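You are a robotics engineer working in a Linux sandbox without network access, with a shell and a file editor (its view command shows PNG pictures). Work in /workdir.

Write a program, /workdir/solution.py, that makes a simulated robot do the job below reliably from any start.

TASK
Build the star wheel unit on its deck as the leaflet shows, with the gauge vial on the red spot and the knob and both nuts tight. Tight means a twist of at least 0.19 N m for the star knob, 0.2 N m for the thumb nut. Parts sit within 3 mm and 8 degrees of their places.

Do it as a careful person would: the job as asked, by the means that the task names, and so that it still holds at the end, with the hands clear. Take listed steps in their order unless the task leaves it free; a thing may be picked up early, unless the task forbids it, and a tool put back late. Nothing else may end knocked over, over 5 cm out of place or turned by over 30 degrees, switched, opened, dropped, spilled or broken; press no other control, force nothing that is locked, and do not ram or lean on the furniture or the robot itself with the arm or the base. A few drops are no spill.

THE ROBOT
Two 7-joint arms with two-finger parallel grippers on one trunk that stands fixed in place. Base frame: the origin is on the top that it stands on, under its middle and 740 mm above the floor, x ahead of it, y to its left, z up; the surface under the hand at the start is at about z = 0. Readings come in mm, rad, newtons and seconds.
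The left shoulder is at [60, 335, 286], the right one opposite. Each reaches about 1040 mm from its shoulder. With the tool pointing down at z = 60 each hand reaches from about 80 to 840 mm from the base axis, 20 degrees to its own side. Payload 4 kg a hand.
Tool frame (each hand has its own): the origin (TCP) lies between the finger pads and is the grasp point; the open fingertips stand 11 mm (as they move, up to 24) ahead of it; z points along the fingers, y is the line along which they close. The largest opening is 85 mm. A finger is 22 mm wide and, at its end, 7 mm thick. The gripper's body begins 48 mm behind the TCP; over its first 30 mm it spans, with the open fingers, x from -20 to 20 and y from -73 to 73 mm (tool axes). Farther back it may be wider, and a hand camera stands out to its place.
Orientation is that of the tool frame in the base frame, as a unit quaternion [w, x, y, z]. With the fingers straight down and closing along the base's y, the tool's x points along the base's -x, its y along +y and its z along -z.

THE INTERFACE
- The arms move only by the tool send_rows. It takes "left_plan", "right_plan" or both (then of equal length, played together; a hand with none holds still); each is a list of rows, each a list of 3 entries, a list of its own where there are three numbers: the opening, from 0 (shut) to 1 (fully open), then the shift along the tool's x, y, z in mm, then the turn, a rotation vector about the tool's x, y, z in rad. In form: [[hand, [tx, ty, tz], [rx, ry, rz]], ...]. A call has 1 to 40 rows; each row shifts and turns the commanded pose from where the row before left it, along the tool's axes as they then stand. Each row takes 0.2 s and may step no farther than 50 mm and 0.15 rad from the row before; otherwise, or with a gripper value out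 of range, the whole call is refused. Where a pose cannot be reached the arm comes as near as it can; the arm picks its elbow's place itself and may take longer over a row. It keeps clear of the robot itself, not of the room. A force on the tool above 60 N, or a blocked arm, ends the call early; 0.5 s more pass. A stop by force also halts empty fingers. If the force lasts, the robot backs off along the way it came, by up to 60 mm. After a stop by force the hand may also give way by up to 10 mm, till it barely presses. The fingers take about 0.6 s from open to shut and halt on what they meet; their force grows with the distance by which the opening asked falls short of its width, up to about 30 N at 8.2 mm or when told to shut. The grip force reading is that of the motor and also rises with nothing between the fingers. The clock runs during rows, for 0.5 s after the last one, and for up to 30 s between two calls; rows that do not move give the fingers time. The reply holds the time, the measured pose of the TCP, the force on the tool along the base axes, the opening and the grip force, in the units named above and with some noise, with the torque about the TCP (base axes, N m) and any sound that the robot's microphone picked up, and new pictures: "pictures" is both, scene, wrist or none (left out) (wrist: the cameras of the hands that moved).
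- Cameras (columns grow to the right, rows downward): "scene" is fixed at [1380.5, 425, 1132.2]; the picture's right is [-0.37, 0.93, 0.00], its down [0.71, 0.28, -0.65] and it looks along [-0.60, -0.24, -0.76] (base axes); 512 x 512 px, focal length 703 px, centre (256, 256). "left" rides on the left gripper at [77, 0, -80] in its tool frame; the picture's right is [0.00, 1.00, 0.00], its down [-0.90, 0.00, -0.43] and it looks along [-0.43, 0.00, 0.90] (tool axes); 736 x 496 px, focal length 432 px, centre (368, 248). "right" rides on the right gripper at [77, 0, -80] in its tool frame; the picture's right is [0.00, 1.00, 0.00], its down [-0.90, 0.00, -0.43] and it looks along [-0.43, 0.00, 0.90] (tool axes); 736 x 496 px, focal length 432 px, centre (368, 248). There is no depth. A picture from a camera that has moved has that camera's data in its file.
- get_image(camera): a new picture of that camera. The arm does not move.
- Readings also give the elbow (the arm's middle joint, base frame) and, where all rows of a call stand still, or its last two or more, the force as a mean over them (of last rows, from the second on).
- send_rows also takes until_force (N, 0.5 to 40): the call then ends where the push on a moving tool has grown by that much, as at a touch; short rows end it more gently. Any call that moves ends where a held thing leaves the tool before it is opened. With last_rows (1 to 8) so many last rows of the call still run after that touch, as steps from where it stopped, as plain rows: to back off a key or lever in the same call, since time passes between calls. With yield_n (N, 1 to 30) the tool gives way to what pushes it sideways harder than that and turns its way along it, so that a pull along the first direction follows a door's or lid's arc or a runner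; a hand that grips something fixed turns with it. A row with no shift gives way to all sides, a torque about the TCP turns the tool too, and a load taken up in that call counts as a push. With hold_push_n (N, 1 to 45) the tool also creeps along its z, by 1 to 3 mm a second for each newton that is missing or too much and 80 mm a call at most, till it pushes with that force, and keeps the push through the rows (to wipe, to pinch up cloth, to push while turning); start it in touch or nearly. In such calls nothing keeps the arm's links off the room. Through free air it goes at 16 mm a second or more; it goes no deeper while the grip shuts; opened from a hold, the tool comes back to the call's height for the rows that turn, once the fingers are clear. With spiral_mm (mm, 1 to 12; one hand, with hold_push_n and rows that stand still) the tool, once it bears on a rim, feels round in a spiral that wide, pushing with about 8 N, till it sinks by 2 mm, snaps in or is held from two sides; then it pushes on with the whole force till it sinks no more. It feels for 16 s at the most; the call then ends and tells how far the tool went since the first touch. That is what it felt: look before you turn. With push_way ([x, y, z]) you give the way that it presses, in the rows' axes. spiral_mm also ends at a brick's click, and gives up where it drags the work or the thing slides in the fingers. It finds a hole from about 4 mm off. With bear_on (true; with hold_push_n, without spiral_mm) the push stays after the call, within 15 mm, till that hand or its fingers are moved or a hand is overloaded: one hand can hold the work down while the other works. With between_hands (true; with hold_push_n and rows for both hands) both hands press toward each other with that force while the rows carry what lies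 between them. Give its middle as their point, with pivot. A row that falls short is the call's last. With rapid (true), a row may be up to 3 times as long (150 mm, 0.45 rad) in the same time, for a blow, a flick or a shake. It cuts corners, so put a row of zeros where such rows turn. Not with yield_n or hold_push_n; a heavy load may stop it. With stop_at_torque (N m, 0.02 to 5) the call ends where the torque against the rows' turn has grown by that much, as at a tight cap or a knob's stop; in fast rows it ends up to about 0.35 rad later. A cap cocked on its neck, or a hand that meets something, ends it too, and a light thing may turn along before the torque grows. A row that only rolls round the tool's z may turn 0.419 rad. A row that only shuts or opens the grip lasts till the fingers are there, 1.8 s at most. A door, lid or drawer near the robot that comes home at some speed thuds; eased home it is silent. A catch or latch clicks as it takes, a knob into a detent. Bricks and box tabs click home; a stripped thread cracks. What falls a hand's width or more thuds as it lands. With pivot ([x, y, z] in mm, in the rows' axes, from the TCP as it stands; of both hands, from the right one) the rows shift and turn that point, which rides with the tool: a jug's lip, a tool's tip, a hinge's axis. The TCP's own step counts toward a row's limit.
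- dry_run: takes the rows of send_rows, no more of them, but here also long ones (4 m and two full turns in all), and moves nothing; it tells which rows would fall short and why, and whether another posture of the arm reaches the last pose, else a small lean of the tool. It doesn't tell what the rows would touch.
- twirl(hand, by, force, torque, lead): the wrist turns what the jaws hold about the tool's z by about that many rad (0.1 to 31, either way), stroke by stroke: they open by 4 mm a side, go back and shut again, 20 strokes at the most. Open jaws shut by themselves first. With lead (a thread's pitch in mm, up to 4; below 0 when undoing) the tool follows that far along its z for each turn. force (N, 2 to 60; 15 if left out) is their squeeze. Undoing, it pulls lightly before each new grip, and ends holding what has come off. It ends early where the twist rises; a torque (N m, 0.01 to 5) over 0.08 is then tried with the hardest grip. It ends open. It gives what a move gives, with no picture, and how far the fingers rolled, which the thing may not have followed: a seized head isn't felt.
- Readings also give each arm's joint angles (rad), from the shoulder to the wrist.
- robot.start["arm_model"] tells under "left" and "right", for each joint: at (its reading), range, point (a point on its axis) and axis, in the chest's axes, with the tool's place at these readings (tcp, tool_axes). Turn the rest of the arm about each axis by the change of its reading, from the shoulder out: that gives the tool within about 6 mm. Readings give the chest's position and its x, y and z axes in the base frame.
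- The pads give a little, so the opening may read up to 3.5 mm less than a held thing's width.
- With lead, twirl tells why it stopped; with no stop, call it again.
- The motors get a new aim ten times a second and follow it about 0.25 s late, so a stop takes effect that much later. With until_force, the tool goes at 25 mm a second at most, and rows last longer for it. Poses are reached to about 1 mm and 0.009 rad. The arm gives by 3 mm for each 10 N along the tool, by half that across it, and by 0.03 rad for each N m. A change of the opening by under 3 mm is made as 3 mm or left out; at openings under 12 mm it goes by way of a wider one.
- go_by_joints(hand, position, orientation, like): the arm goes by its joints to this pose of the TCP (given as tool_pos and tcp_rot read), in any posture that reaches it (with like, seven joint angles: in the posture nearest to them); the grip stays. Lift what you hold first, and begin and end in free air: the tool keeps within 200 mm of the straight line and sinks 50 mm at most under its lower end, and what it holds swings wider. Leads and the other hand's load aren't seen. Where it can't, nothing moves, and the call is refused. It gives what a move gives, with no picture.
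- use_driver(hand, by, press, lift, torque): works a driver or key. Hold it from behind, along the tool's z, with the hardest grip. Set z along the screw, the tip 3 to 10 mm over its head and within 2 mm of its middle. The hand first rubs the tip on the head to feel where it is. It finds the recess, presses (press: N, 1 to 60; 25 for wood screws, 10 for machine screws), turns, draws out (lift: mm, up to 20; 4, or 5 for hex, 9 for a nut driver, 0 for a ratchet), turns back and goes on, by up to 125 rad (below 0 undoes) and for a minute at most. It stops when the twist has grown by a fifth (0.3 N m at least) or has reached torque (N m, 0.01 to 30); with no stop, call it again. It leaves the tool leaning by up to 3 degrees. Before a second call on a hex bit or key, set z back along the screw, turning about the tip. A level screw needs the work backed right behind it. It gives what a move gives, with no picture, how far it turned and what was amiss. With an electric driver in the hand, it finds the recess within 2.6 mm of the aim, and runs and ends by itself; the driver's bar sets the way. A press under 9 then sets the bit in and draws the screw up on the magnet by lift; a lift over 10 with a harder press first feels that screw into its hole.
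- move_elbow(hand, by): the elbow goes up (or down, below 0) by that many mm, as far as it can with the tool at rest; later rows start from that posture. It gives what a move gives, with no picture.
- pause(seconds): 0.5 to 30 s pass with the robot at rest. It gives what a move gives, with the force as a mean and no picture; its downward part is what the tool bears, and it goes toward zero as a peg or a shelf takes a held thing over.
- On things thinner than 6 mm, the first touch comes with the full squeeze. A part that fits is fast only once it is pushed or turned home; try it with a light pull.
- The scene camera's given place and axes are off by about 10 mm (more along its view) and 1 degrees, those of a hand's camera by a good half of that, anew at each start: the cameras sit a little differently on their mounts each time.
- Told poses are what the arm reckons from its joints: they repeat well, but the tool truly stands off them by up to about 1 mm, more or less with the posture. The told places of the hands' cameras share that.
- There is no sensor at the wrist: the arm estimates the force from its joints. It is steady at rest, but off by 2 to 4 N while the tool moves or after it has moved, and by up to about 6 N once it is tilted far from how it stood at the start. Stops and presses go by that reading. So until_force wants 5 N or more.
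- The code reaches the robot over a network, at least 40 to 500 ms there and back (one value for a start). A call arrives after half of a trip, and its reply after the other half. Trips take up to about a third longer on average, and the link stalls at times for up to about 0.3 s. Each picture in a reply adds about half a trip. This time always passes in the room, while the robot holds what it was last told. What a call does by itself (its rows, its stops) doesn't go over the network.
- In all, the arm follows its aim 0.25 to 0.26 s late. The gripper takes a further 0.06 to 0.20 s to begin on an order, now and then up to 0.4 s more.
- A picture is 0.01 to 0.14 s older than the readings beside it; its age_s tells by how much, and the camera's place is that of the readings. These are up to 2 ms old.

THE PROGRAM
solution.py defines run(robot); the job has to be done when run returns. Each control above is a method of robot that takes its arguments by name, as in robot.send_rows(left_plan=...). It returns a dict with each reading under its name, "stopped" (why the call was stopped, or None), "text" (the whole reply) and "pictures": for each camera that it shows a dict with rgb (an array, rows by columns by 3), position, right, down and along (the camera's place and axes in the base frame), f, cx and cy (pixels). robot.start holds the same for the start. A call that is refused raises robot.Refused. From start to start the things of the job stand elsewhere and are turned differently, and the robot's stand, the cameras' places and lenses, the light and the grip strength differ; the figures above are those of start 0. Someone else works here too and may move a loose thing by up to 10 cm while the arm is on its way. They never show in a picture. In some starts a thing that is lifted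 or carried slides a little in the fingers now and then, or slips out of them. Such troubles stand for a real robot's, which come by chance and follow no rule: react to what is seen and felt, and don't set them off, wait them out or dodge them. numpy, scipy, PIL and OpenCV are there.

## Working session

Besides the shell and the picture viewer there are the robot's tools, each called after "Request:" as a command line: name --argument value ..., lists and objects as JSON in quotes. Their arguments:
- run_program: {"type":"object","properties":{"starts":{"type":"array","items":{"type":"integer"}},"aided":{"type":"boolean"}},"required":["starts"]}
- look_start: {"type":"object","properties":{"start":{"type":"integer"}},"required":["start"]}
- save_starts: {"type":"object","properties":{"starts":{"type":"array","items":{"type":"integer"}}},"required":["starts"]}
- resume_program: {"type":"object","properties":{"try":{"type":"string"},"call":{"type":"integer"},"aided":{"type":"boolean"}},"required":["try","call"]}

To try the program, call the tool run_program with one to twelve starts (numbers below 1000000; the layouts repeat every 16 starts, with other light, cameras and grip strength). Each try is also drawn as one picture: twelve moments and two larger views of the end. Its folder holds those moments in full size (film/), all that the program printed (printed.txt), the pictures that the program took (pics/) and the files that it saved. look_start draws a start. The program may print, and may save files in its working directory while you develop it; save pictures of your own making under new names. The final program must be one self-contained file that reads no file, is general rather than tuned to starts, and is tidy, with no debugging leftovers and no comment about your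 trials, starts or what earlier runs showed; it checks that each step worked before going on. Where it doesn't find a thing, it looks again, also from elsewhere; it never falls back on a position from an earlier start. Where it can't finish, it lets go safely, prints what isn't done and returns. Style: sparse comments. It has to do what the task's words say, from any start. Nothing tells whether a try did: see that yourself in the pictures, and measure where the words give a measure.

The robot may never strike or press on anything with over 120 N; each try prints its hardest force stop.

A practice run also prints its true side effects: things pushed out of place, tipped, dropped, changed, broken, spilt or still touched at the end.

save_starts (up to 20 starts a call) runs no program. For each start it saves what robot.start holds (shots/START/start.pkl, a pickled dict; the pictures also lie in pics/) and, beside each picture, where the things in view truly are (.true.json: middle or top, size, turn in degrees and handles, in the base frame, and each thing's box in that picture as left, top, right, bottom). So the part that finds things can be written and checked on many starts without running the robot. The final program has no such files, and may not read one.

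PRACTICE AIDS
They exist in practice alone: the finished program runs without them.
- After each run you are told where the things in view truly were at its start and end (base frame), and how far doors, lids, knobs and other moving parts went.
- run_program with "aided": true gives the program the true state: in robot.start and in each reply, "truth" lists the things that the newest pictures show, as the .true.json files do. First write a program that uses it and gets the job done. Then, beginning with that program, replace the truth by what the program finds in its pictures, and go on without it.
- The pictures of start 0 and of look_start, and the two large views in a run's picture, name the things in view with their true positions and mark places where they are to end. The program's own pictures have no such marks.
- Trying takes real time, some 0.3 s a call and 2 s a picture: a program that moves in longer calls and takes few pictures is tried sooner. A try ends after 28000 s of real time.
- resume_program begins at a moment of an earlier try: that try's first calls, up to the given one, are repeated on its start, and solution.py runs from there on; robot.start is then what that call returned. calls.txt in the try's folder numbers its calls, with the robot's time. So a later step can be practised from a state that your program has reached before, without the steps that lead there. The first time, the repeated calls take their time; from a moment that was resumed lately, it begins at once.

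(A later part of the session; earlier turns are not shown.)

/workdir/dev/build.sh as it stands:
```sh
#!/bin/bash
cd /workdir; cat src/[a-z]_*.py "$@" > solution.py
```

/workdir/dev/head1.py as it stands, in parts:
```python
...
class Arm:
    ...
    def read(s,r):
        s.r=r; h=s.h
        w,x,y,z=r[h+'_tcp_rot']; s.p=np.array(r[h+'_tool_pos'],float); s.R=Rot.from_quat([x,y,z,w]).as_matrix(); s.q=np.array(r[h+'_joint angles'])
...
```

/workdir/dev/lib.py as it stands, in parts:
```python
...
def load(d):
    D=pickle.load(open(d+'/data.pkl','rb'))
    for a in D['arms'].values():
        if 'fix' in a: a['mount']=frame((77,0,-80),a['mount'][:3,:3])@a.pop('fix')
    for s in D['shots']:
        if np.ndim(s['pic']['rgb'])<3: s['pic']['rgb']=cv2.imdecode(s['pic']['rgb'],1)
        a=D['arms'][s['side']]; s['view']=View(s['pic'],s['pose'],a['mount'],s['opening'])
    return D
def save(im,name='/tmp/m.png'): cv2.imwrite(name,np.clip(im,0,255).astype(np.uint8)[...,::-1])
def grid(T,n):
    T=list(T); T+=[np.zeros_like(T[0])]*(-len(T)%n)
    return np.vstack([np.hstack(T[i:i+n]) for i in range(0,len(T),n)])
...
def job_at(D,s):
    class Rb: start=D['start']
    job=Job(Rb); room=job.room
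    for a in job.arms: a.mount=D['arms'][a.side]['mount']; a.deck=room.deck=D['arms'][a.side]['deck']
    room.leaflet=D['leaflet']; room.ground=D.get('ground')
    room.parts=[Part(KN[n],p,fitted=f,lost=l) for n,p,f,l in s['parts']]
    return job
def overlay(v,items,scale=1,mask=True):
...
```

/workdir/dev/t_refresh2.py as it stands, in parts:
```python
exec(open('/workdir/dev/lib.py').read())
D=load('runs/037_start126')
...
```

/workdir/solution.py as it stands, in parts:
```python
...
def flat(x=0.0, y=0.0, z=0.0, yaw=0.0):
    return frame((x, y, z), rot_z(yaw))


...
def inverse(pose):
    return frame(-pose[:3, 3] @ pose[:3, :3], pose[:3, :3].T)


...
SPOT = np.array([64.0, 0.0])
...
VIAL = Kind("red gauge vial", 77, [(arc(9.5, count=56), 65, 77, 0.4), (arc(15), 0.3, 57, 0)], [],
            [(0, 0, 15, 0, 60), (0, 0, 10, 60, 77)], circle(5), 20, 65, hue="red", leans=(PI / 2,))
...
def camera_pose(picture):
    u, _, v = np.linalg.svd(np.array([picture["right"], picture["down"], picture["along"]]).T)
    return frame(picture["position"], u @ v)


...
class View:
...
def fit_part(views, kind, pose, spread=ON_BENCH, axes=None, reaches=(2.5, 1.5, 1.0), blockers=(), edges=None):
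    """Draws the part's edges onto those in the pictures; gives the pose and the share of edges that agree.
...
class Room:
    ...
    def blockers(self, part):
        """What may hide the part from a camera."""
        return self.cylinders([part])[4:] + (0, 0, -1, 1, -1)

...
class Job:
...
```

Request:
run_program --starts '[138,139,140,141,142,143]'

```text
start 138: the program ran to its end; ended at 1725 s after 699 calls; force stops 0; side effects: none; picture: runs/039_start138/film.png
truly, at the start (base frame, mm): bronze collar middle [430.0, -126.0, 5.0], turned 144.0 degrees; white star wheel middle [748.0, 280.0, 11.0], turned 44.0 degrees; black spacer middle [325.0, 124.0, 7.0], turned -174.0 degrees; blue star wheel middle [853.0, -75.0, 11.0], turned -7.0 degrees; curved guide middle [291.0, -231.0, 6.0], turned 101.0 degrees; red gauge vial middle [792.0, 140.0, 39.0], turned -56.0 degrees; clamp disc middle [314.0, -44.0, 5.0], turned -26.0 degrees; steel sleeve middle [470.0, 281.0, 11.0], turned 27.0 degrees; star knob middle [176.0, 164.0, 14.0], turned -69.0 degrees; thumb nut middle [446.0, 142.0, 13.0], turned 128.0 degrees; thumb nut middle [386.0, 72.0, 13.0], turned 168.0 degrees; leaflet middle [600.0, -289.0, 133.0], turned -180.0 degrees
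truly, at the end (base frame, mm): white star wheel middle [600.0, 0.0, 33.0], turned 1.0 degrees; blue star wheel middle [600.0, 0.0, 69.0], turned -90.0 degrees; curved guide middle [600.0, 82.0, 40.0], turned 180.0 degrees; red gauge vial middle [600.0, 64.0, 51.0], turned -71.0 degrees; clamp disc middle [600.0, 1.0, 85.0], turned 0.0 degrees; star knob middle [600.0, 0.0, 105.0], turned 62.0 degrees; thumb nut middle [528.0, 75.0, 59.0], turned 95.0 degrees; thumb nut middle [672.0, 75.0, 59.0], turned 164.0 degrees; leaflet middle [600.0, -289.0, 133.0], turned -180.0 degrees
Trying again: the star knob is not where it was
The star wheel unit is built.

start 139: the program ran to its end; ended at 1853 s after 685 calls; force stops 0; side effects: none; picture: runs/039_start139/film.png
truly, at the start (base frame, mm): bronze collar middle [385.0, -1.0, 5.0], turned -92.0 degrees; white star wheel middle [887.0, 180.0, 11.0], turned -44.0 degrees; black spacer middle [528.0, -143.0, 7.0], turned -82.0 degrees; blue star wheel middle [830.0, -85.0, 11.0], turned -57.0 degrees; curved guide middle [224.0, -201.0, 6.0], turned 6.0 degrees; red gauge vial middle [910.0, 40.0, 39.0], turned 45.0 degrees; clamp disc middle [194.0, -4.0, 5.0], turned 140.0 degrees; steel sleeve middle [750.0, 172.0, 11.0], turned -101.0 degrees; steel sleeve middle [231.0, 90.0, 11.0], turned 153.0 degrees; star knob middle [410.0, 145.0, 14.0], turned 161.0 degrees; thumb nut middle [317.0, -85.0, 13.0], turned -78.0 degrees; thumb nut middle [529.0, 173.0, 13.0], turned -124.0 degrees; leaflet middle [587.0, -294.0, 133.0], turned -179.0 degrees
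truly, at the end (base frame, mm): white star wheel middle [600.0, 0.0, 33.0], turned -1.0 degrees; blue star wheel middle [600.0, 0.0, 69.0], turned -1.0 degrees; curved guide middle [600.0, 82.0, 40.0], turned 180.0 degrees; red gauge vial middle [602.0, 64.0, 51.0], turned -164.0 degrees; clamp disc middle [601.0, 0.0, 85.0], turned 178.0 degrees; star knob middle [600.0, 0.0, 105.0], turned 165.0 degrees; thumb nut middle [528.0, 75.0, 59.0], turned -75.0 degrees; thumb nut middle [672.0, 75.0, 59.0], turned -128.0 degrees; leaflet middle [587.0, -294.0, 133.0], turned -179.0 degrees
Trying again: the red gauge vial slipped out of the fingers
The star wheel unit is built.

start 140: the program ran to its end; ended at 1822 s after 725 calls; force stops 0; side effects: none; picture: runs/039_start140/film.png
truly, at the start (base frame, mm): bronze collar middle [276.0, 106.0, 5.0], turned -137.0 degrees; white star wheel middle [1000.0, 145.0, 11.0], turned 141.0 degrees; black spacer middle [433.0, 13.0, 7.0], turned 46.0 degrees; blue star wheel middle [826.0, -76.0, 11.0], turned -116.0 degrees; curved guide middle [244.0, -155.0, 6.0], turned -26.0 degrees; red gauge vial middle [874.0, 55.0, 39.0], turned 17.0 degrees; clamp disc middle [175.0, 184.0, 5.0], turned -162.0 degrees; steel sleeve middle [209.0, -48.0, 11.0], turned 39.0 degrees; steel sleeve middle [627.0, -140.0, 11.0], turned -11.0 degrees; star knob middle [542.0, -146.0, 14.0], turned 62.0 degrees; thumb nut middle [413.0, 76.0, 13.0], turned 26.0 degrees; thumb nut middle [459.0, -132.0, 13.0], turned -120.0 degrees; leaflet middle [661.0, -295.0, 133.0], turned -180.0 degrees
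truly, at the end (base frame, mm): white star wheel middle [600.0, 0.0, 33.0], turned 180.0 degrees; blue star wheel middle [600.0, 0.0, 69.0], turned -90.0 degrees; curved guide middle [600.0, 82.0, 40.0], turned 180.0 degrees; red gauge vial middle [600.0, 63.0, 51.0], turned -39.0 degrees; clamp disc middle [600.0, 0.0, 85.0], turned 62.0 degrees; star knob middle [600.0, 0.0, 105.0], turned -169.0 degrees; thumb nut middle [672.0, 75.0, 59.0], turned 13.0 degrees; thumb nut middle [528.0, 75.0, 59.0], turned -123.0 degrees; leaflet middle [661.0, -295.0, 133.0], turned -180.0 degrees
Trying again: the star knob slipped out of the fingers
Trying again: the star knob slipped out of the fingers
The star wheel unit is built.

start 141: the program ran to its end; ended at 1812 s after 633 calls; force stops 0; side effects: none; picture: runs/039_start141/film.png
truly, at the start (base frame, mm): bronze collar middle [374.0, 38.0, 5.0], turned -163.0 degrees; white star wheel middle [757.0, 223.0, 11.0], turned 149.0 degrees; black spacer middle [521.0, 278.0, 7.0], turned -163.0 degrees; blue star wheel middle [854.0, 49.0, 11.0], turned -1.0 degrees; curved guide middle [241.0, -138.0, 6.0], turned 159.0 degrees; red gauge vial middle [879.0, -62.0, 39.0], turned 118.0 degrees; clamp disc middle [209.0, 76.0, 5.0], turned -69.0 degrees; steel sleeve middle [404.0, -49.0, 11.0], turned -12.0 degrees; steel sleeve middle [564.0, 176.0, 11.0], turned -18.0 degrees; star knob middle [298.0, 160.0, 14.0], turned -34.0 degrees; thumb nut middle [713.0, -153.0, 13.0], turned -164.0 degrees; thumb nut middle [582.0, -159.0, 13.0], turned 67.0 degrees; leaflet middle [640.0, -314.0, 133.0], turned -179.0 degrees
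truly, at the end (base frame, mm): white star wheel middle [600.0, 0.0, 33.0], turned 89.0 degrees; blue star wheel middle [600.0, 0.0, 69.0], turned -91.0 degrees; curved guide middle [600.0, 82.0, 40.0], turned -180.0 degrees; red gauge vial middle [600.0, 64.0, 51.0], turned 54.0 degrees; clamp disc middle [600.0, 0.0, 85.0], turned -39.0 degrees; star knob middle [600.0, 0.0, 105.0], turned -40.0 degrees; thumb nut middle [528.0, 75.0, 59.0], turned -157.0 degrees; thumb nut middle [672.0, 75.0, 59.0], turned 60.0 degrees; leaflet middle [640.0, -314.0, 133.0], turned -179.0 degrees
Trying again: the star knob is off the wrist's axis
The star wheel unit is built.

start 142: the program ran to its end; ended at 1738 s after 632 calls; force stops 0; side effects: none; picture: runs/039_start142/film.png
truly, at the start (base frame, mm): bronze collar middle [350.0, 78.0, 5.0], turned -94.0 degrees; white star wheel middle [779.0, 227.0, 11.0], turned 28.0 degrees; black spacer middle [535.0, 164.0, 7.0], turned 111.0 degrees; blue star wheel middle [966.0, 128.0, 11.0], turned -176.0 degrees; curved guide middle [209.0, -187.0, 6.0], turned 52.0 degrees; red gauge vial middle [885.0, -43.0, 39.0], turned 130.0 degrees; clamp disc middle [233.0, 234.0, 5.0], turned -5.0 degrees; steel sleeve middle [388.0, -80.0, 11.0], turned 143.0 degrees; steel sleeve middle [596.0, -113.0, 11.0], turned -39.0 degrees; star knob middle [355.0, -2.0, 14.0], turned -16.0 degrees; thumb nut middle [355.0, 145.0, 13.0], turned 43.0 degrees; thumb nut middle [146.0, 98.0, 13.0], turned 120.0 degrees; leaflet middle [609.0, -249.0, 133.0], turned 179.0 degrees
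truly, at the end (base frame, mm): white star wheel middle [600.0, 0.0, 33.0], turned 0.0 degrees; blue star wheel middle [600.0, 0.0, 69.0], turned -90.0 degrees; curved guide middle [600.0, 82.0, 40.0], turned 180.0 degrees; red gauge vial middle [601.0, 63.0, 51.0], turned 64.0 degrees; clamp disc middle [600.0, 1.0, 85.0], turned -108.0 degrees; star knob middle [600.0, 0.0, 105.0], turned 11.0 degrees; thumb nut middle [528.0, 75.0, 59.0], turned 18.0 degrees; thumb nut middle [672.0, 75.0, 59.0], turned 150.0 degrees; leaflet middle [609.0, -249.0, 133.0], turned 179.0 degrees
Trying again: the blue star wheel slipped out of the fingers
The star wheel unit is built.

start 143: the program ran to its end; ended at 1747 s after 620 calls; force stops 0; side effects: none; picture: runs/039_start143/film.png
truly, at the start (base frame, mm): bronze collar middle [358.0, -130.0, 5.0], turned 117.0 degrees; white star wheel middle [230.0, 305.0, 11.0], turned 137.0 degrees; black spacer middle [478.0, -74.0, 7.0], turned 21.0 degrees; blue star wheel middle [422.0, 294.0, 11.0], turned 109.0 degrees; curved guide middle [608.0, -281.0, 6.0], turned 179.0 degrees; red gauge vial middle [398.0, 499.0, 39.0], turned -156.0 degrees; clamp disc middle [171.0, -81.0, 5.0], turned 174.0 degrees; steel sleeve middle [190.0, -237.0, 11.0], turned 20.0 degrees; steel sleeve middle [374.0, -251.0, 11.0], turned -15.0 degrees; star knob middle [271.0, -386.0, 14.0], turned 134.0 degrees; thumb nut middle [447.0, -238.0, 13.0], turned -103.0 degrees; thumb nut middle [254.0, -255.0, 13.0], turned 127.0 degrees; leaflet middle [633.0, 43.0, 133.0], turned -88.0 degrees
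truly, at the end (base frame, mm): white star wheel middle [350.0, 50.0, 33.0], turned 0.0 degrees; blue star wheel middle [350.0, 50.0, 69.0], turned 90.0 degrees; curved guide middle [268.0, 50.0, 40.0], turned -90.0 degrees; red gauge vial middle [287.0, 50.0, 51.0], turned 132.0 degrees; clamp disc middle [350.0, 50.0, 85.0], turned 153.0 degrees; steel sleeve middle [275.0, -22.0, 23.0], turned -59.0 degrees; star knob middle [350.0, 50.0, 105.0], turned 156.0 degrees; thumb nut middle [275.0, 122.0, 59.0], turned -82.0 degrees; thumb nut middle [275.0, -22.0, 59.0], turned 111.0 degrees
Trying again: the white star wheel is not where it was
Trying again: the curved guide slipped out of the fingers
The star wheel unit is built.
```

View /workdir/runs/039_start139/film.png

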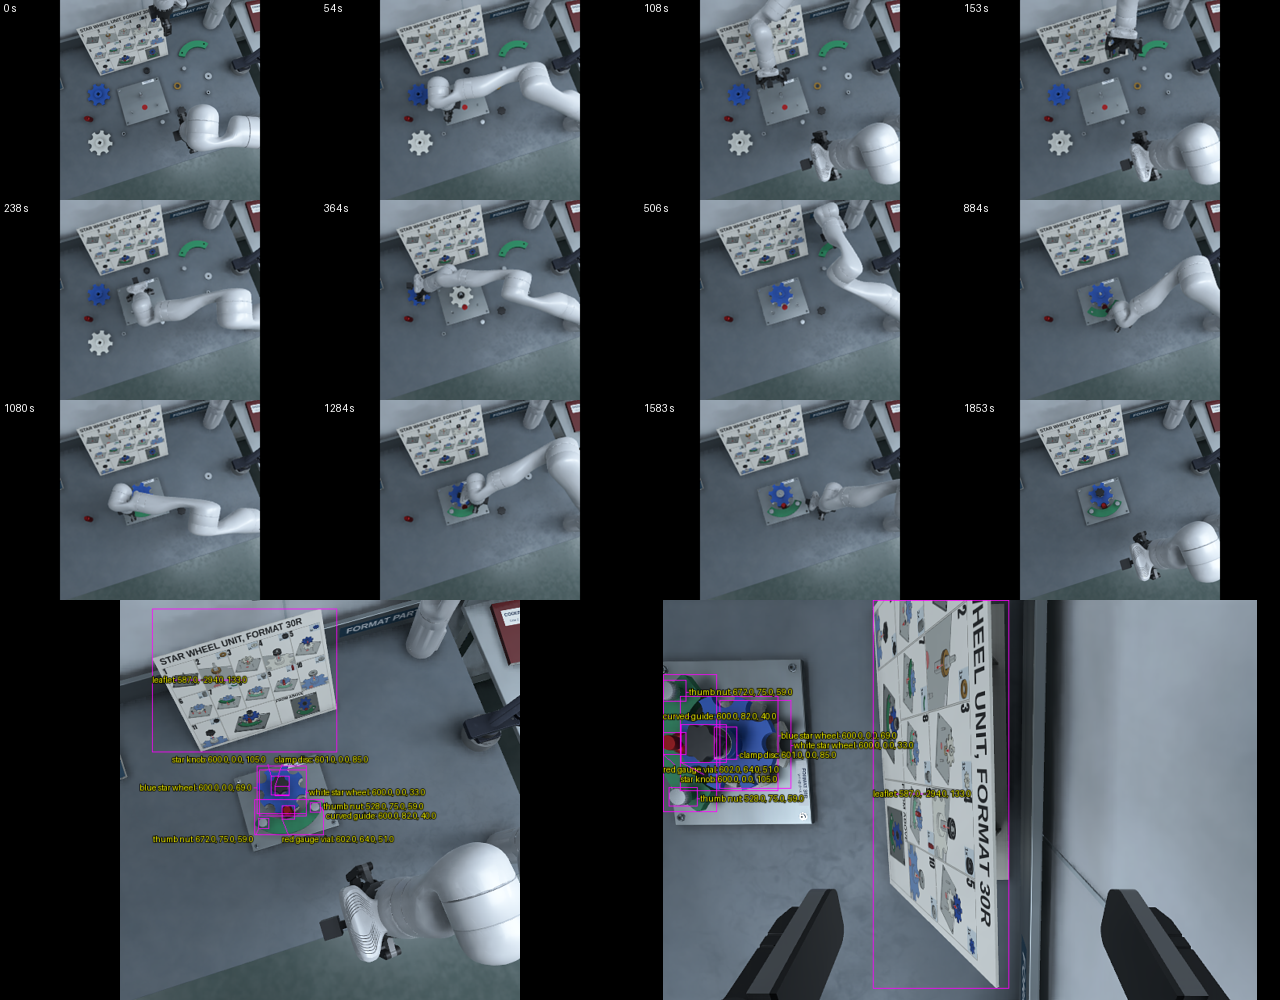

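```bash
cd /workdir && ls runs/039_start139/pics | wc -l && ls runs/039_start139/pics | tail -70 | tr '\n' ' '; cat dev/t_vial.py; f=$(ls runs/039_start139/pics/*.json | tail -1); cat $f
```

```text
240
521_left.json 521_left.png 526_left.json 526_left.png 537_left.json 537_left.png 541_left.json 541_left.png 543_left.json 543_left.png 545_left.json 545_left.png 563_left.json 563_left.png 566_left.json 566_left.png 576_left.json 576_left.png 578_left.json 578_left.png 580_left.json 580_left.png 597_left.json 597_left.png 601_left.json 601_left.png 611_left.json 611_left.png 613_left.json 613_left.png 615_left.json 615_left.png 617_left.json 617_left.png 622_left.json 622_left.png 633_left.json 633_left.png 637_left.json 637_left.png 653_left.json 653_left.png 655_left.json 655_left.png 660_left.json 660_left.png 671_left.json 671_left.png 675_left.json 675_left.png 684_left.json 684_left.png 686_left.json 686_left.png 692_left.json 692_left.png 697_left.json 697_left.png 700_left.json 700_left.png 710_left.json 710_left.png 716_left.json 716_left.png 724_left.json 724_left.png 733_left.json 733_left.png 738_left.json 738_left.png import pickle,glob,sys,numpy as np,gc
for f in sys.argv[1:]:
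    D=pickle.load(open(f+'/data.pkl','rb')); last=None; print(f)
    for s in D['shots']:
        T={t['name']:t for t in s['truth'] or []}
        v=T.get('red gauge vial')
        if v and 45<v['centre'][2]<56:
            row=(tuple(v['centre']),v['tilt'],[T[n]['yaw'] if n in T else None for n in('white star wheel','blue star wheel')])
            if row!=last: print('  ',s['call'],s['tag'][-30:],*row)
            last=row
    del D; gc.collect()
{"position": [666.7, -39.7, 205.0], "right": [-0.5212, -0.8534, 0.0019], "down": [-0.7705, 0.4715, 0.4291], "along": [-0.367, 0.2221, -0.9033], "f": 432.0, "cx": 368.0, "cy": 248.0, "age_s": 0.024}
```

```bash
cd /workdir && dev/build.sh dev/x_log.py && wc -l solution.py
```

```text
2068 solution.py
```

Request:
run_program --starts '[139,142]' --aided true

```text
start 139: the program ran to its end; ended at 1695 s after 595 calls; force stops 0; side effects: none; picture: runs/040_start139/film.png
truly, at the start (base frame, mm): bronze collar middle [385.0, -1.0, 5.0], turned -92.0 degrees; white star wheel middle [887.0, 180.0, 11.0], turned -44.0 degrees; black spacer middle [528.0, -143.0, 7.0], turned -82.0 degrees; blue star wheel middle [830.0, -85.0, 11.0], turned -57.0 degrees; curved guide middle [224.0, -201.0, 6.0], turned 6.0 degrees; red gauge vial middle [910.0, 40.0, 39.0], turned 45.0 degrees; clamp disc middle [194.0, -4.0, 5.0], turned 140.0 degrees; steel sleeve middle [750.0, 172.0, 11.0], turned -101.0 degrees; steel sleeve middle [231.0, 90.0, 11.0], turned 153.0 degrees; star knob middle [410.0, 145.0, 14.0], turned 161.0 degrees; thumb nut middle [317.0, -85.0, 13.0], turned -78.0 degrees; thumb nut middle [529.0, 173.0, 13.0], turned -124.0 degrees; leaflet middle [587.0, -294.0, 133.0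], turned -179.0 degrees
truly, at the end (base frame, mm): white star wheel middle [600.0, 0.0, 33.0], turned 0.0 degrees; blue star wheel middle [600.0, 0.0, 69.0], turned 0.0 degrees; curved guide middle [600.0, 82.0, 40.0], turned 180.0 degrees; red gauge vial middle [600.0, 64.0, 51.0], turned -27.0 degrees; clamp disc middle [600.0, 0.0, 85.0], turned 177.0 degrees; star knob middle [600.0, 0.0, 105.0], turned 166.0 degrees; thumb nut middle [672.0, 75.0, 59.0], turned -72.0 degrees; thumb nut middle [528.0, 75.0, 59.0], turned -132.0 degrees; leaflet middle [587.0, -294.0, 133.0], turned -179.0 degrees
time 1695.0 calls 595 real 1747

start 142: the program ran to its end; ended at 1783 s after 626 calls; force stops 0; side effects: none; picture: runs/040_start142/film.png
truly, at the start (base frame, mm): bronze collar middle [350.0, 78.0, 5.0], turned -94.0 degrees; white star wheel middle [779.0, 227.0, 11.0], turned 28.0 degrees; black spacer middle [535.0, 164.0, 7.0], turned 111.0 degrees; blue star wheel middle [966.0, 128.0, 11.0], turned -176.0 degrees; curved guide middle [209.0, -187.0, 6.0], turned 52.0 degrees; red gauge vial middle [885.0, -43.0, 39.0], turned 130.0 degrees; clamp disc middle [233.0, 234.0, 5.0], turned -5.0 degrees; steel sleeve middle [388.0, -80.0, 11.0], turned 143.0 degrees; steel sleeve middle [596.0, -113.0, 11.0], turned -39.0 degrees; star knob middle [355.0, -2.0, 14.0], turned -16.0 degrees; thumb nut middle [355.0, 145.0, 13.0], turned 43.0 degrees; thumb nut middle [146.0, 98.0, 13.0], turned 120.0 degrees; leaflet middle [609.0, -249.0, 133.0], turned 179.0 degrees
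truly, at the end (base frame, mm): white star wheel middle [600.0, 0.0, 33.0], turned 1.0 degrees; blue star wheel middle [600.0, 0.0, 69.0], turned 91.0 degrees; curved guide middle [600.0, 82.0, 40.0], turned 180.0 degrees; red gauge vial middle [599.0, 63.0, 51.0], turned -161.0 degrees; clamp disc middle [600.0, 0.0, 85.0], turned -108.0 degrees; star knob middle [600.0, 0.0, 105.0], turned 12.0 degrees; thumb nut middle [528.0, 75.0, 59.0], turned 18.0 degrees; thumb nut middle [672.0, 75.0, 59.0], turned 134.0 degrees; leaflet middle [609.0, -249.0, 133.0], turned 179.0 degrees
time 1783.3 calls 626 real 1823
```

```bash
cd /workdir && cp /tmp/solution_v7.py solution.py && cat > dev/t_vial2.py <<'EOF'
exec(open('/workdir/dev/lib.py').read())
D=pickle.load(open(sys.argv[2]+'/data.pkl','rb')); st=D['start']
class Rb: start=st
job=Job(Rb); nominal={a.side:a.mount for a in job.arms}
last=D['shots'][-1]; job=job_at(D,last); vial=[p for p in job.room.parts if p.kind is VIAL][0]
T=[]
for f in sorted(glob.glob(sys.argv[1]+'/pics/*.json')):
    n,side=f.split('/')[-1][:-5].split('_')
    if side=='scene' or int(n)<int(sys.argv[3]): continue
    pic=json.load(open(f)); pic['rgb']=cv2.imread(f[:-4]+'png')[...,::-1]
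    tool=camera_pose(pic)@inverse(nominal[side]); a=D['arms'][side]
    v=View(pic,tool,a['mount'],40)
    pose=a['deck']@flat(*SPOT)
    p,share=fit_part([v],VIAL,pose,(2,2,.05,.0005,.0005,.08),blockers=job.room.blockers(vial))
    print(n,side,tool[:3,3].round(),(p[:3,3]-pose[:3,3]),'%.2f'%share)
    if share>.5 or 545<=int(n)<=566: T.append(cv2.putText(overlay(v,[(VIAL,pose,(255,255,0))],mask=False),n,(10,40),0,1.2,(255,255,0),2))
save(cv2.resize(grid(T[:12],4),None,fx=.55,fy=.55))
EOF
python3 dev/t_vial2.py runs/039_start139 runs/040_start139 520; python3 dev/t_vial.py runs/040_start139 runs/040_start142
```

```text
521 left [904.  42. 125.] [0. 0. 0.] 0.00
526 left [903.  42. 124.] [0. 0. 0.] 0.00
537 left [905.  42.  91.] [0. 0. 0.] 0.00
541 left [761.  49. 207.] [0. 0. 0.] 0.00
543 left [790.  94. 132.] [0. 0. 0.] 0.00
545 left [767.  48. 112.] [0. 0. 0.] 0.00
563 left [826.  96.  32.] [0. 0. 0.] 0.00
566 left [801.  98.  58.] [0. 0. 0.] 0.00
576 left [737. 106. 208.] [0. 0. 0.] 0.00
578 left [763.  98. 132.] [0. 0. 0.] 0.00
580 left [740.  51. 112.] [0. 0. 0.] 0.00
597 left [758. 103.  32.] [0. 0. 0.] 0.00
601 left [794.  98. 110.] [0. 0. 0.] 0.00
611 left [760.  84. 209.] [0. 0. 0.] 0.00
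613 left [762.  85. 156.] [0. 0. 0.] 0.00
615 left [738.  38. 135.] [0. 0. 0.] 0.00
617 left [800.  83. 125.] [0. 0. 0.] 0.00
622 left [799.  84. 124.] [0. 0. 0.] 0.00
633 left [799.  83.  90.] [0. 0. 0.] 0.00
637 left [600.  67. 168.] [ 0.99  1.35 -0.  ] 0.31
653 left [601.  67. 183.] [3.17 0.64 0.  ] 0.62
655 left [196.  -4.  55.] [0. 0. 0.] 0.00
660 left [195.  -4.  54.] [0. 0. 0.] 0.00
671 left [196.  -4.  24.] [0. 0. 0.] 0.00
675 left [602.   1. 138.] [ 1.31 -0.08 -0.  ] 0.27
684 left [601.  -0. 149.] [ 1.5  -0.37  0.  ] 0.20
686 left [411. 145.  71.] [0. 0. 0.] 0.00
692 left [410. 146.  71.] [0. 0. 0.] 0.00
697 left [410. 146.  34.] [0. 0. 0.] 0.00
700 left [602.   1. 145.] [ 1.61 -0.66 -0.  ] 0.21
710 left [601.   1. 133.] [-1.09 -1.05  0.  ] 0.42
716 left [602.   0. 130.] [ 0.95 -0.9   0.  ] 0.32
724 left [602.   1. 126.] [0.28 0.87 0.  ] 0.30
733 left [602.   0. 127.] [ 0.8   0.09 -0.  ] 0.28
738 left [602.   0. 125.] [ 0.44 -1.45 -0.  ] 0.40
runs/040_start139
   499 place/confirm (600.0, 64.0, 51.0) 0 [0.0, 0.0]
runs/040_start142
   528 place/confirm (599.0, 63.0, 51.0) 0 [1.0, 91.0]
```

View /tmp/m.png

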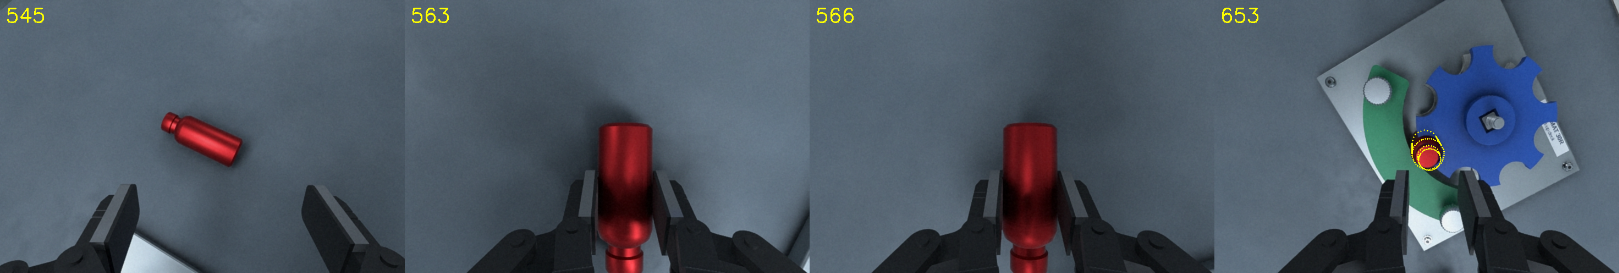

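```bash
cd /workdir && grep -h "wheel" runs/0{2,3,4}*/log.txt | grep -E "confirm" | grep -o "yaw [-0-9.]*" | awk '{y=$2; while(y>45)y-=90; while(y<-45)y+=90; print y}' | sort -n | uniq -c; awk '$2>1440 && $2<1560' runs/039_start139/calls.txt | tr '\n' ';'; grep -n "vial" runs/040_start139/log.txt | cut -c1-250
```

```text
      7 -1
     41 0
     16 0.0
      2 1
      1 1.0
544 1444.3 s send_rows;545 1446.0 s send_rows;546 1447.0 s send_rows;547 1448.4 s send_rows;548 1449.4 s send_rows;549 1450.7 s send_rows;550 1451.7 s send_rows;551 1453.8 s send_rows;552 1454.8 s send_rows;553 1456.0 s send_rows;554 1457.7 s send_rows;555 1463.4 s send_rows;556 1464.5 s send_rows;557 1467.7 s send_rows;558 1468.7 s send_rows;559 1471.4 s send_rows;560 1472.4 s send_rows;561 1476.2 s send_rows;562 1477.2 s send_rows;563 1478.6 s send_rows;564 1479.8 s send_rows;565 1480.8 s send_rows;566 1481.8 s send_rows;567 1482.9 s send_rows;568 1484.2 s send_rows;569 1485.2 s send_rows;570 1486.2 s send_rows;571 1487.2 s send_rows;572 1489.5 s send_rows;573 1490.5 s send_rows;574 1491.5 s send_rows;575 1492.6 s send_rows;576 1493.6 s send_rows;577 1495.0 s send_rows;578 1496.1 s send_rows;579 1497.9 s send_rows;580 1503.6 s send_rows;581 1504.7 s send_rows;582 1505.9 s send_rows;583 1506.9 s send_rows;584 1507.9 s send_rows;585 1509.0 s send_rows;586 1511.0 s send_rows;587 1513.0 s send_rows;588 1515.9 s send_rows;589 1516.9 s send_rows;590 1517.9 s send_rows;591 1519.0 s send_rows;592 1520.0 s send_rows;593 1521.2 s send_rows;594 1522.2 s send_rows;595 1523.5 s send_rows;596 1526.1 s send_rows;597 1527.1 s send_rows;598 1533.1 s send_rows;599 1534.2 s send_rows;600 1535.4 s send_rows;601 1536.4 s send_rows;602 1537.5 s send_rows;603 1538.5 s send_rows;604 1539.5 s send_rows;605 1540.8 s send_rows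;606 1541.8 s send_rows;607 1542.8 s send_rows;608 1543.8 s send_rows;609 1546.1 s send_rows;610 1547.1 s send_rows;611 1548.1 s send_rows;612 1549.2 s send_rows;613 1550.2 s send_rows;614 1552.1 s send_rows;615 1553.1 s send_rows;616 1554.9 s send_rows;1: 178.3 #83  take_stock ->  wheel 0.91 wheel 0.91 guide 0.95 vial 0.75 collar 0.86 knob 0.78 disc 0.85 spacer 0.74 sleeve 0.96 sleeve 0.86 nut 0.91 nut 0.81
111:1303.3 #462  choose  -> left red gauge vial head -0.33 tilt 0.70 spare 16 cost 1.55 
112:1308.9 #464    close_look left red gauge vial [909.34  39.65  38.18] 0  TRUE [910.0, 40.0, 39.0] yaw 45.0 tilt 0 -> 0.29 
113:1314.3 #469    close_look left red gauge vial [909.48  39.58  38.17] 1  TRUE [910.0, 40.0, 39.0] yaw 45.0 tilt 0 -> 0.16 
114:1329.4 #481  fetch left red gauge vial head -0.33 tilt 0.70 spare 16 cost 1.55 ->  open 20.5 grip 25 f [ 3.6 -0.7 -4.7] change [0. 0. 0.] [0. 0. 0.] at [909.33  39.67  77.37] TRUE [910.0, 40.0, 78.0] yaw 45.0 tilt 1
118:1360.8 #499    confirm left red gauge vial [599.63  63.82  50.79] -71  TRUE [600.0, 64.0, 51.0] yaw -27.0 tilt 0 ->  
```

```bash
cd /workdir && sed -n 140,262p src/b_view.py; dev/build.sh; cmp solution.py /tmp/solution_v7.py && echo same; grep -n "#" solution.py | grep -v "# ----" | cut -c1-170; grep -nE "open\(|pickle|truth|import |print\(" solution.py
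```

```text
    found = []
    while len(found) < count and score.max() > least:
        row, column = np.unravel_index(score.argmax(), score.shape)
        place = flat((column - inner) * step, (row - inner) * step, 0, float(yaw[row, column]))
        found.append((plane @ place, float(score.max())))
        cv2.circle(score, (int(column), int(row)), int(spacing / step), -1, -1)
    return found


def level_edges(outline, z):
    """Rows of a point and the edge's direction there."""
    zero = np.zeros(len(outline))
    return np.c_[outline[:, :2], zero + z, -outline[:, 3], outline[:, 2], zero]


def find_edges(view, pose, edges, reach):
    """Where the picture has an edge across each model edge: pixels, normals and weights."""
    points = apply(pose, edges[:, :3])
    pixels = view.project(points)
    along = view.project(points + edges[:, 3:] @ pose[:3, :3].T * 0.1) - pixels
    along /= np.linalg.norm(along, axis=1, keepdims=True) + 1e-9
    across = along[:, ::-1] * (1, -1)
    steps = np.arange(-reach - 1.5, reach + 1.51, 0.25)
    line = pixels[:, None] + steps[:, None] * across[:, None]
    profile = np.sqrt(sum(sample(view.image, line + k * along[:, None]) for k in (-1, 0, 1)) / 3 + 10)
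    slope = np.linalg.norm(profile[:, 6:] - profile[:, :-6], axis=2)
    steps = steps[3:-3]
    peaks = (slope >= np.roll(slope, 1, 1)) & (slope >= np.roll(slope, -1, 1)) & (np.abs(steps) <= reach)
    rated = slope * peaks * (1 - 0.5 * (steps / reach) ** 2)
    index = rated.argmax(1)
    strength = (slope * peaks)[np.arange(len(edges)), index]
    near = np.clip(slope - 0.7 * strength[:, None], 0, None) * (np.abs(steps - steps[index, None]) < 0.8)
    found = pixels + across * ((near * steps).sum(1) / (near.sum(1) + 1e-9))[:, None]
    seen = view.shows(pixels) & view.shows(found)
    return found, across, seen * np.clip((strength - 0.15) / 0.5, 0, 1), seen


def blobs(mask, least_area):
    _, _, stats, centres = cv2.connectedComponentsWithStats(mask.astype(np.uint8))
    return [(centre, area) for centre, area in zip(centres[1:], stats[1:, cv2.CC_STAT_AREA]) if area >= least_area]


def redness(colours):
    return (colours[..., 0] - colours[..., 1:].max(-1)) / (colours.max(-1) + 0.2)


# ---------------------------------------------------------------- deck, leaflet and cameras

def find_deck(view, near=None):
    """The deck's pose from its red spot and its outline, with a score."""
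    best = None, 0.0
    outline = DECK_EDGES - (*SPOT, 0, 0)
    for pixel, area in blobs((redness(view.image / view.grey) > 0.18) & (view.open > 0), 40):
        spot = view.on_plane(pixel, DECK_TOP)[0]
        size = area * (np.linalg.norm(spot - view.eye) / view.f) ** 2
        if not 250 < size < 1200 or near is not None and np.linalg.norm(spot - apply(near, (*SPOT, 0))) > 50:
            continue
        yaws = np.arange(0, 2 * PI, 0.02) if near is None else yaw_of(near) + np.arange(-0.06, 0.061, 0.01)
        for pose, score in best_matches(view, flat(*spot), 6, 3.0, outline, yaws):
            if score > best[1]:
                best = flat(*spot, yaw_of(pose)) @ flat(*-SPOT), score
    return best


def find_leaflet(views, deck):
    """The leaflet's pose from the outline of its bright, leaning face, with a score."""
    across, up = np.linspace(-0.95, 0.95, 24) * LEAFLET_HALF, np.linspace(0.03, 0.97, 14)
    slope = np.array([-LEAFLET_RUN, 0, LEAFLET_TOP])
    rim = np.vstack([np.c_[0 * across, across, 0 * across]] +
                    [up[:, None] * slope + (0, side * LEAFLET_HALF, 0) for side in (-1, 1)])
    inward = np.vstack([np.tile(slope / np.linalg.norm(slope), (24, 1))] +
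                       [np.tile((0, -side, 0), (14, 1)) for side in (-1, 1)])
    best = None, 0.0
    for view in views:
        light = cv2.GaussianBlur(np.log(view.image.mean(2) + 10), (0, 0), 1.0)
        places = np.mgrid[-380:-90:4, -300:301:6, 0:1].reshape(3, -1).T
        for yaw in np.arange(-0.15, 0.151, 0.025):
            rims = (places[:, None] + (rim + k * inward) @ rot_z(yaw).T - DECK_TOP * UP for k in (5, -5))
            inner, outer = (view.project(apply(deck, points)) for points in rims)
            step = np.clip(sample(light, inner) - sample(light, outer), -0.2, 0.35)
            score = (step * view.shows(outer) * view.shows(inner)).mean(1) / 0.35
            if score.max() > best[1]:
                best = deck @ flat(*places[score.argmax(), :2], -DECK_TOP, yaw), score.max()
    return best


def calibrate(told_mount, views, sightings):
    """The camera's true seat on its hand and the deck's pose, from views of the deck."""
    edges = np.vstack([level_edges(DECK_EDGES, -0.95), level_edges(SPOT_EDGES, 0), level_edges(LABEL_EDGES, 0)])
    corners = np.array([(*SPOT, 0), (0, 60, 0), (0, -60, 0)])
    first = sightings[0][1]

    def unpack(x):
        return told_mount @ twist(x[:6] * (1, 1, 1, 0.005, 0.005, 0.005)), first @ flat(*x[6:9], x[9] * 0.005)

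    def solve(errors, x):
        def total(x):
            priors = np.r_[x[:6] / 15, (unpack(x)[1][2, 3] - DECK_TOP) / 1.5]
            return np.r_[errors(*unpack(x)), priors]
        return least_squares(total, x, loss="soft_l1", f_scale=0.4).x

    marks = [(view, view.project(apply(pose, corners))) for view, pose in sightings]
    x = solve(lambda mount, deck: np.concatenate([
        ((view.project(apply(deck, corners), view.tool @ mount) - pixels) * ((1,), (0.3,), (0.3,))).ravel()
        for view, pixels in marks]), np.zeros(10))
    for reach in (7, 4, 2.5, 2):
        mount, deck = unpack(x)
        found = []
        for view in views:
            view.pose = view.tool @ mount
            view.unmask()
            found.append((view, *find_edges(view, deck, edges, reach)))

        def errors(mount, deck):
            points = apply(deck, edges[:, :3])
            return np.concatenate([((view.project(points, view.tool @ mount) - pixels) * across).sum(1) * weight
                                   for view, pixels, across, weight, _ in found])
        x = solve(errors, x)
    clear = np.concatenate([item[3] for item in found]) > 0.5
    agreeing = np.abs(errors(*unpack(x))[clear]) < 0.8
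    return *unpack(x), agreeing.sum() / max(sum(item[4].sum() for item in found), 300)

same
130:# The deck's frame lies on its top at the shaft, with x toward the red spot.
140:# The leaflet's frame lies at the middle of its foot, with x toward the deck.
148:    layers: list        # (top outline, bottom, top, how much wider below), the most telling one first
149:    holes: list         # outlines in the top face
150:    solids: list        # upright cylinders (x, y, radius, bottom, top)
151:    face: np.ndarray    # points on the top of the first layer
152:    width: float        # between the fingers
153:    grip_z: float       # height of the fingertips
156:    period: float = 0   # turn that repeats the outline; 0 for a round part
157:    pitch: float = 0    # of its thread
158:    bore: float = 0     # radius of the hole underneath
159:    sure: float = 0.7   # score from which a sighting is believed
160:    leans: tuple = ()   # in which it can come to rest, other than upright
217:    doubts: int = 0     # how often an unsure sighting has been taken for it
877:ELBOW_SWING = 100.0     # for each rad that the wrist turns
1173:SIDES = {GUIDE: (PI / 2, PI), KNOB: (0, PI / 7)}        # first heading that suits the outline, and the step to the next
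1174:KEYED = {GUIDE: 2 * PI, WHITE: PI / 2, BLUE: PI / 2}    # turn between the ways in which the part fits
1219:    lean: float = 0     # in which the part is set down; None for the one that it had
1245:    spare: float            # by how much the opening exceeds the part's width
1246:    along: float = 0        # how far from the middle of its arc the guide is taken
1247:    aside: float = 0        # how far the middle of the pads stands beside the part's
1443:# Turn and tilt of the hand, the camera's distance, and how far to the left of the deck's middle it looks.
1446:# Places to look at, in the deck's frame: a first round, and a second for what is missing or in doubt.
1764:            # It enters the upper pocket from the side and the lower one from above, then takes the wheels along.
1801:            # It slipped out right over its seat, and may have dropped onto it.
1889:                # It has not caught the thread well: back a little, press it on, and try again.
1958:                # The second nut may have eased the first.
5:from contextlib import suppress
6:from dataclasses import dataclass, replace
7:from itertools import permutations
9:import cv2
10:import numpy as np
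11:from scipy.optimize import least_squares
12:from scipy.spatial.transform import Rotation
1945:                print("Trying again:", trouble)
1983:        print("Stopped:", trouble)
1988:    print("Not done: " + ", ".join(left) if left else "The star wheel unit is built.")
```

```bash
cd /workdir && python3 - <<'EOF'
import ast,re
s=open('solution.py').read(); t=ast.parse(s)
names=set()
for n in ast.walk(t):
    if isinstance(n,(ast.FunctionDef,ast.ClassDef)): names.add(n.name)
for n in t.body:
    if isinstance(n,ast.Assign):
        for x in ast.walk(n.targets[0]):
            if isinstance(x,ast.Name): names.add(x.id)
    if isinstance(n,(ast.Import,ast.ImportFrom)):
        for a in n.names: names.add(a.asname or a.name)
print('unused:',[n for n in names if len(re.findall(r'\b'+n+r'\b',s))<2])
for f in ast.walk(t):
    if isinstance(f,ast.FunctionDef):
        st={x.id for x in ast.walk(f) if isinstance(x,ast.Name) and isinstance(x.ctx,ast.Store)}|{a.arg for a in f.args.args}
        ld={x.id for x in ast.walk(f) if isinstance(x,ast.Name) and isinstance(x.ctx,ast.Load)}
        u=st-ld-{'_','self'}
        if u: print(f.name,u)
attrs=set(re.findall(r'self\.(\w+)\s*(?:,[^=\n]*)?=',s))
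print([a for a in attrs if len(re.findall(r'\.'+a+r'\b',s))<2])
EOF
```

```text
unused: ['run']
[]
```

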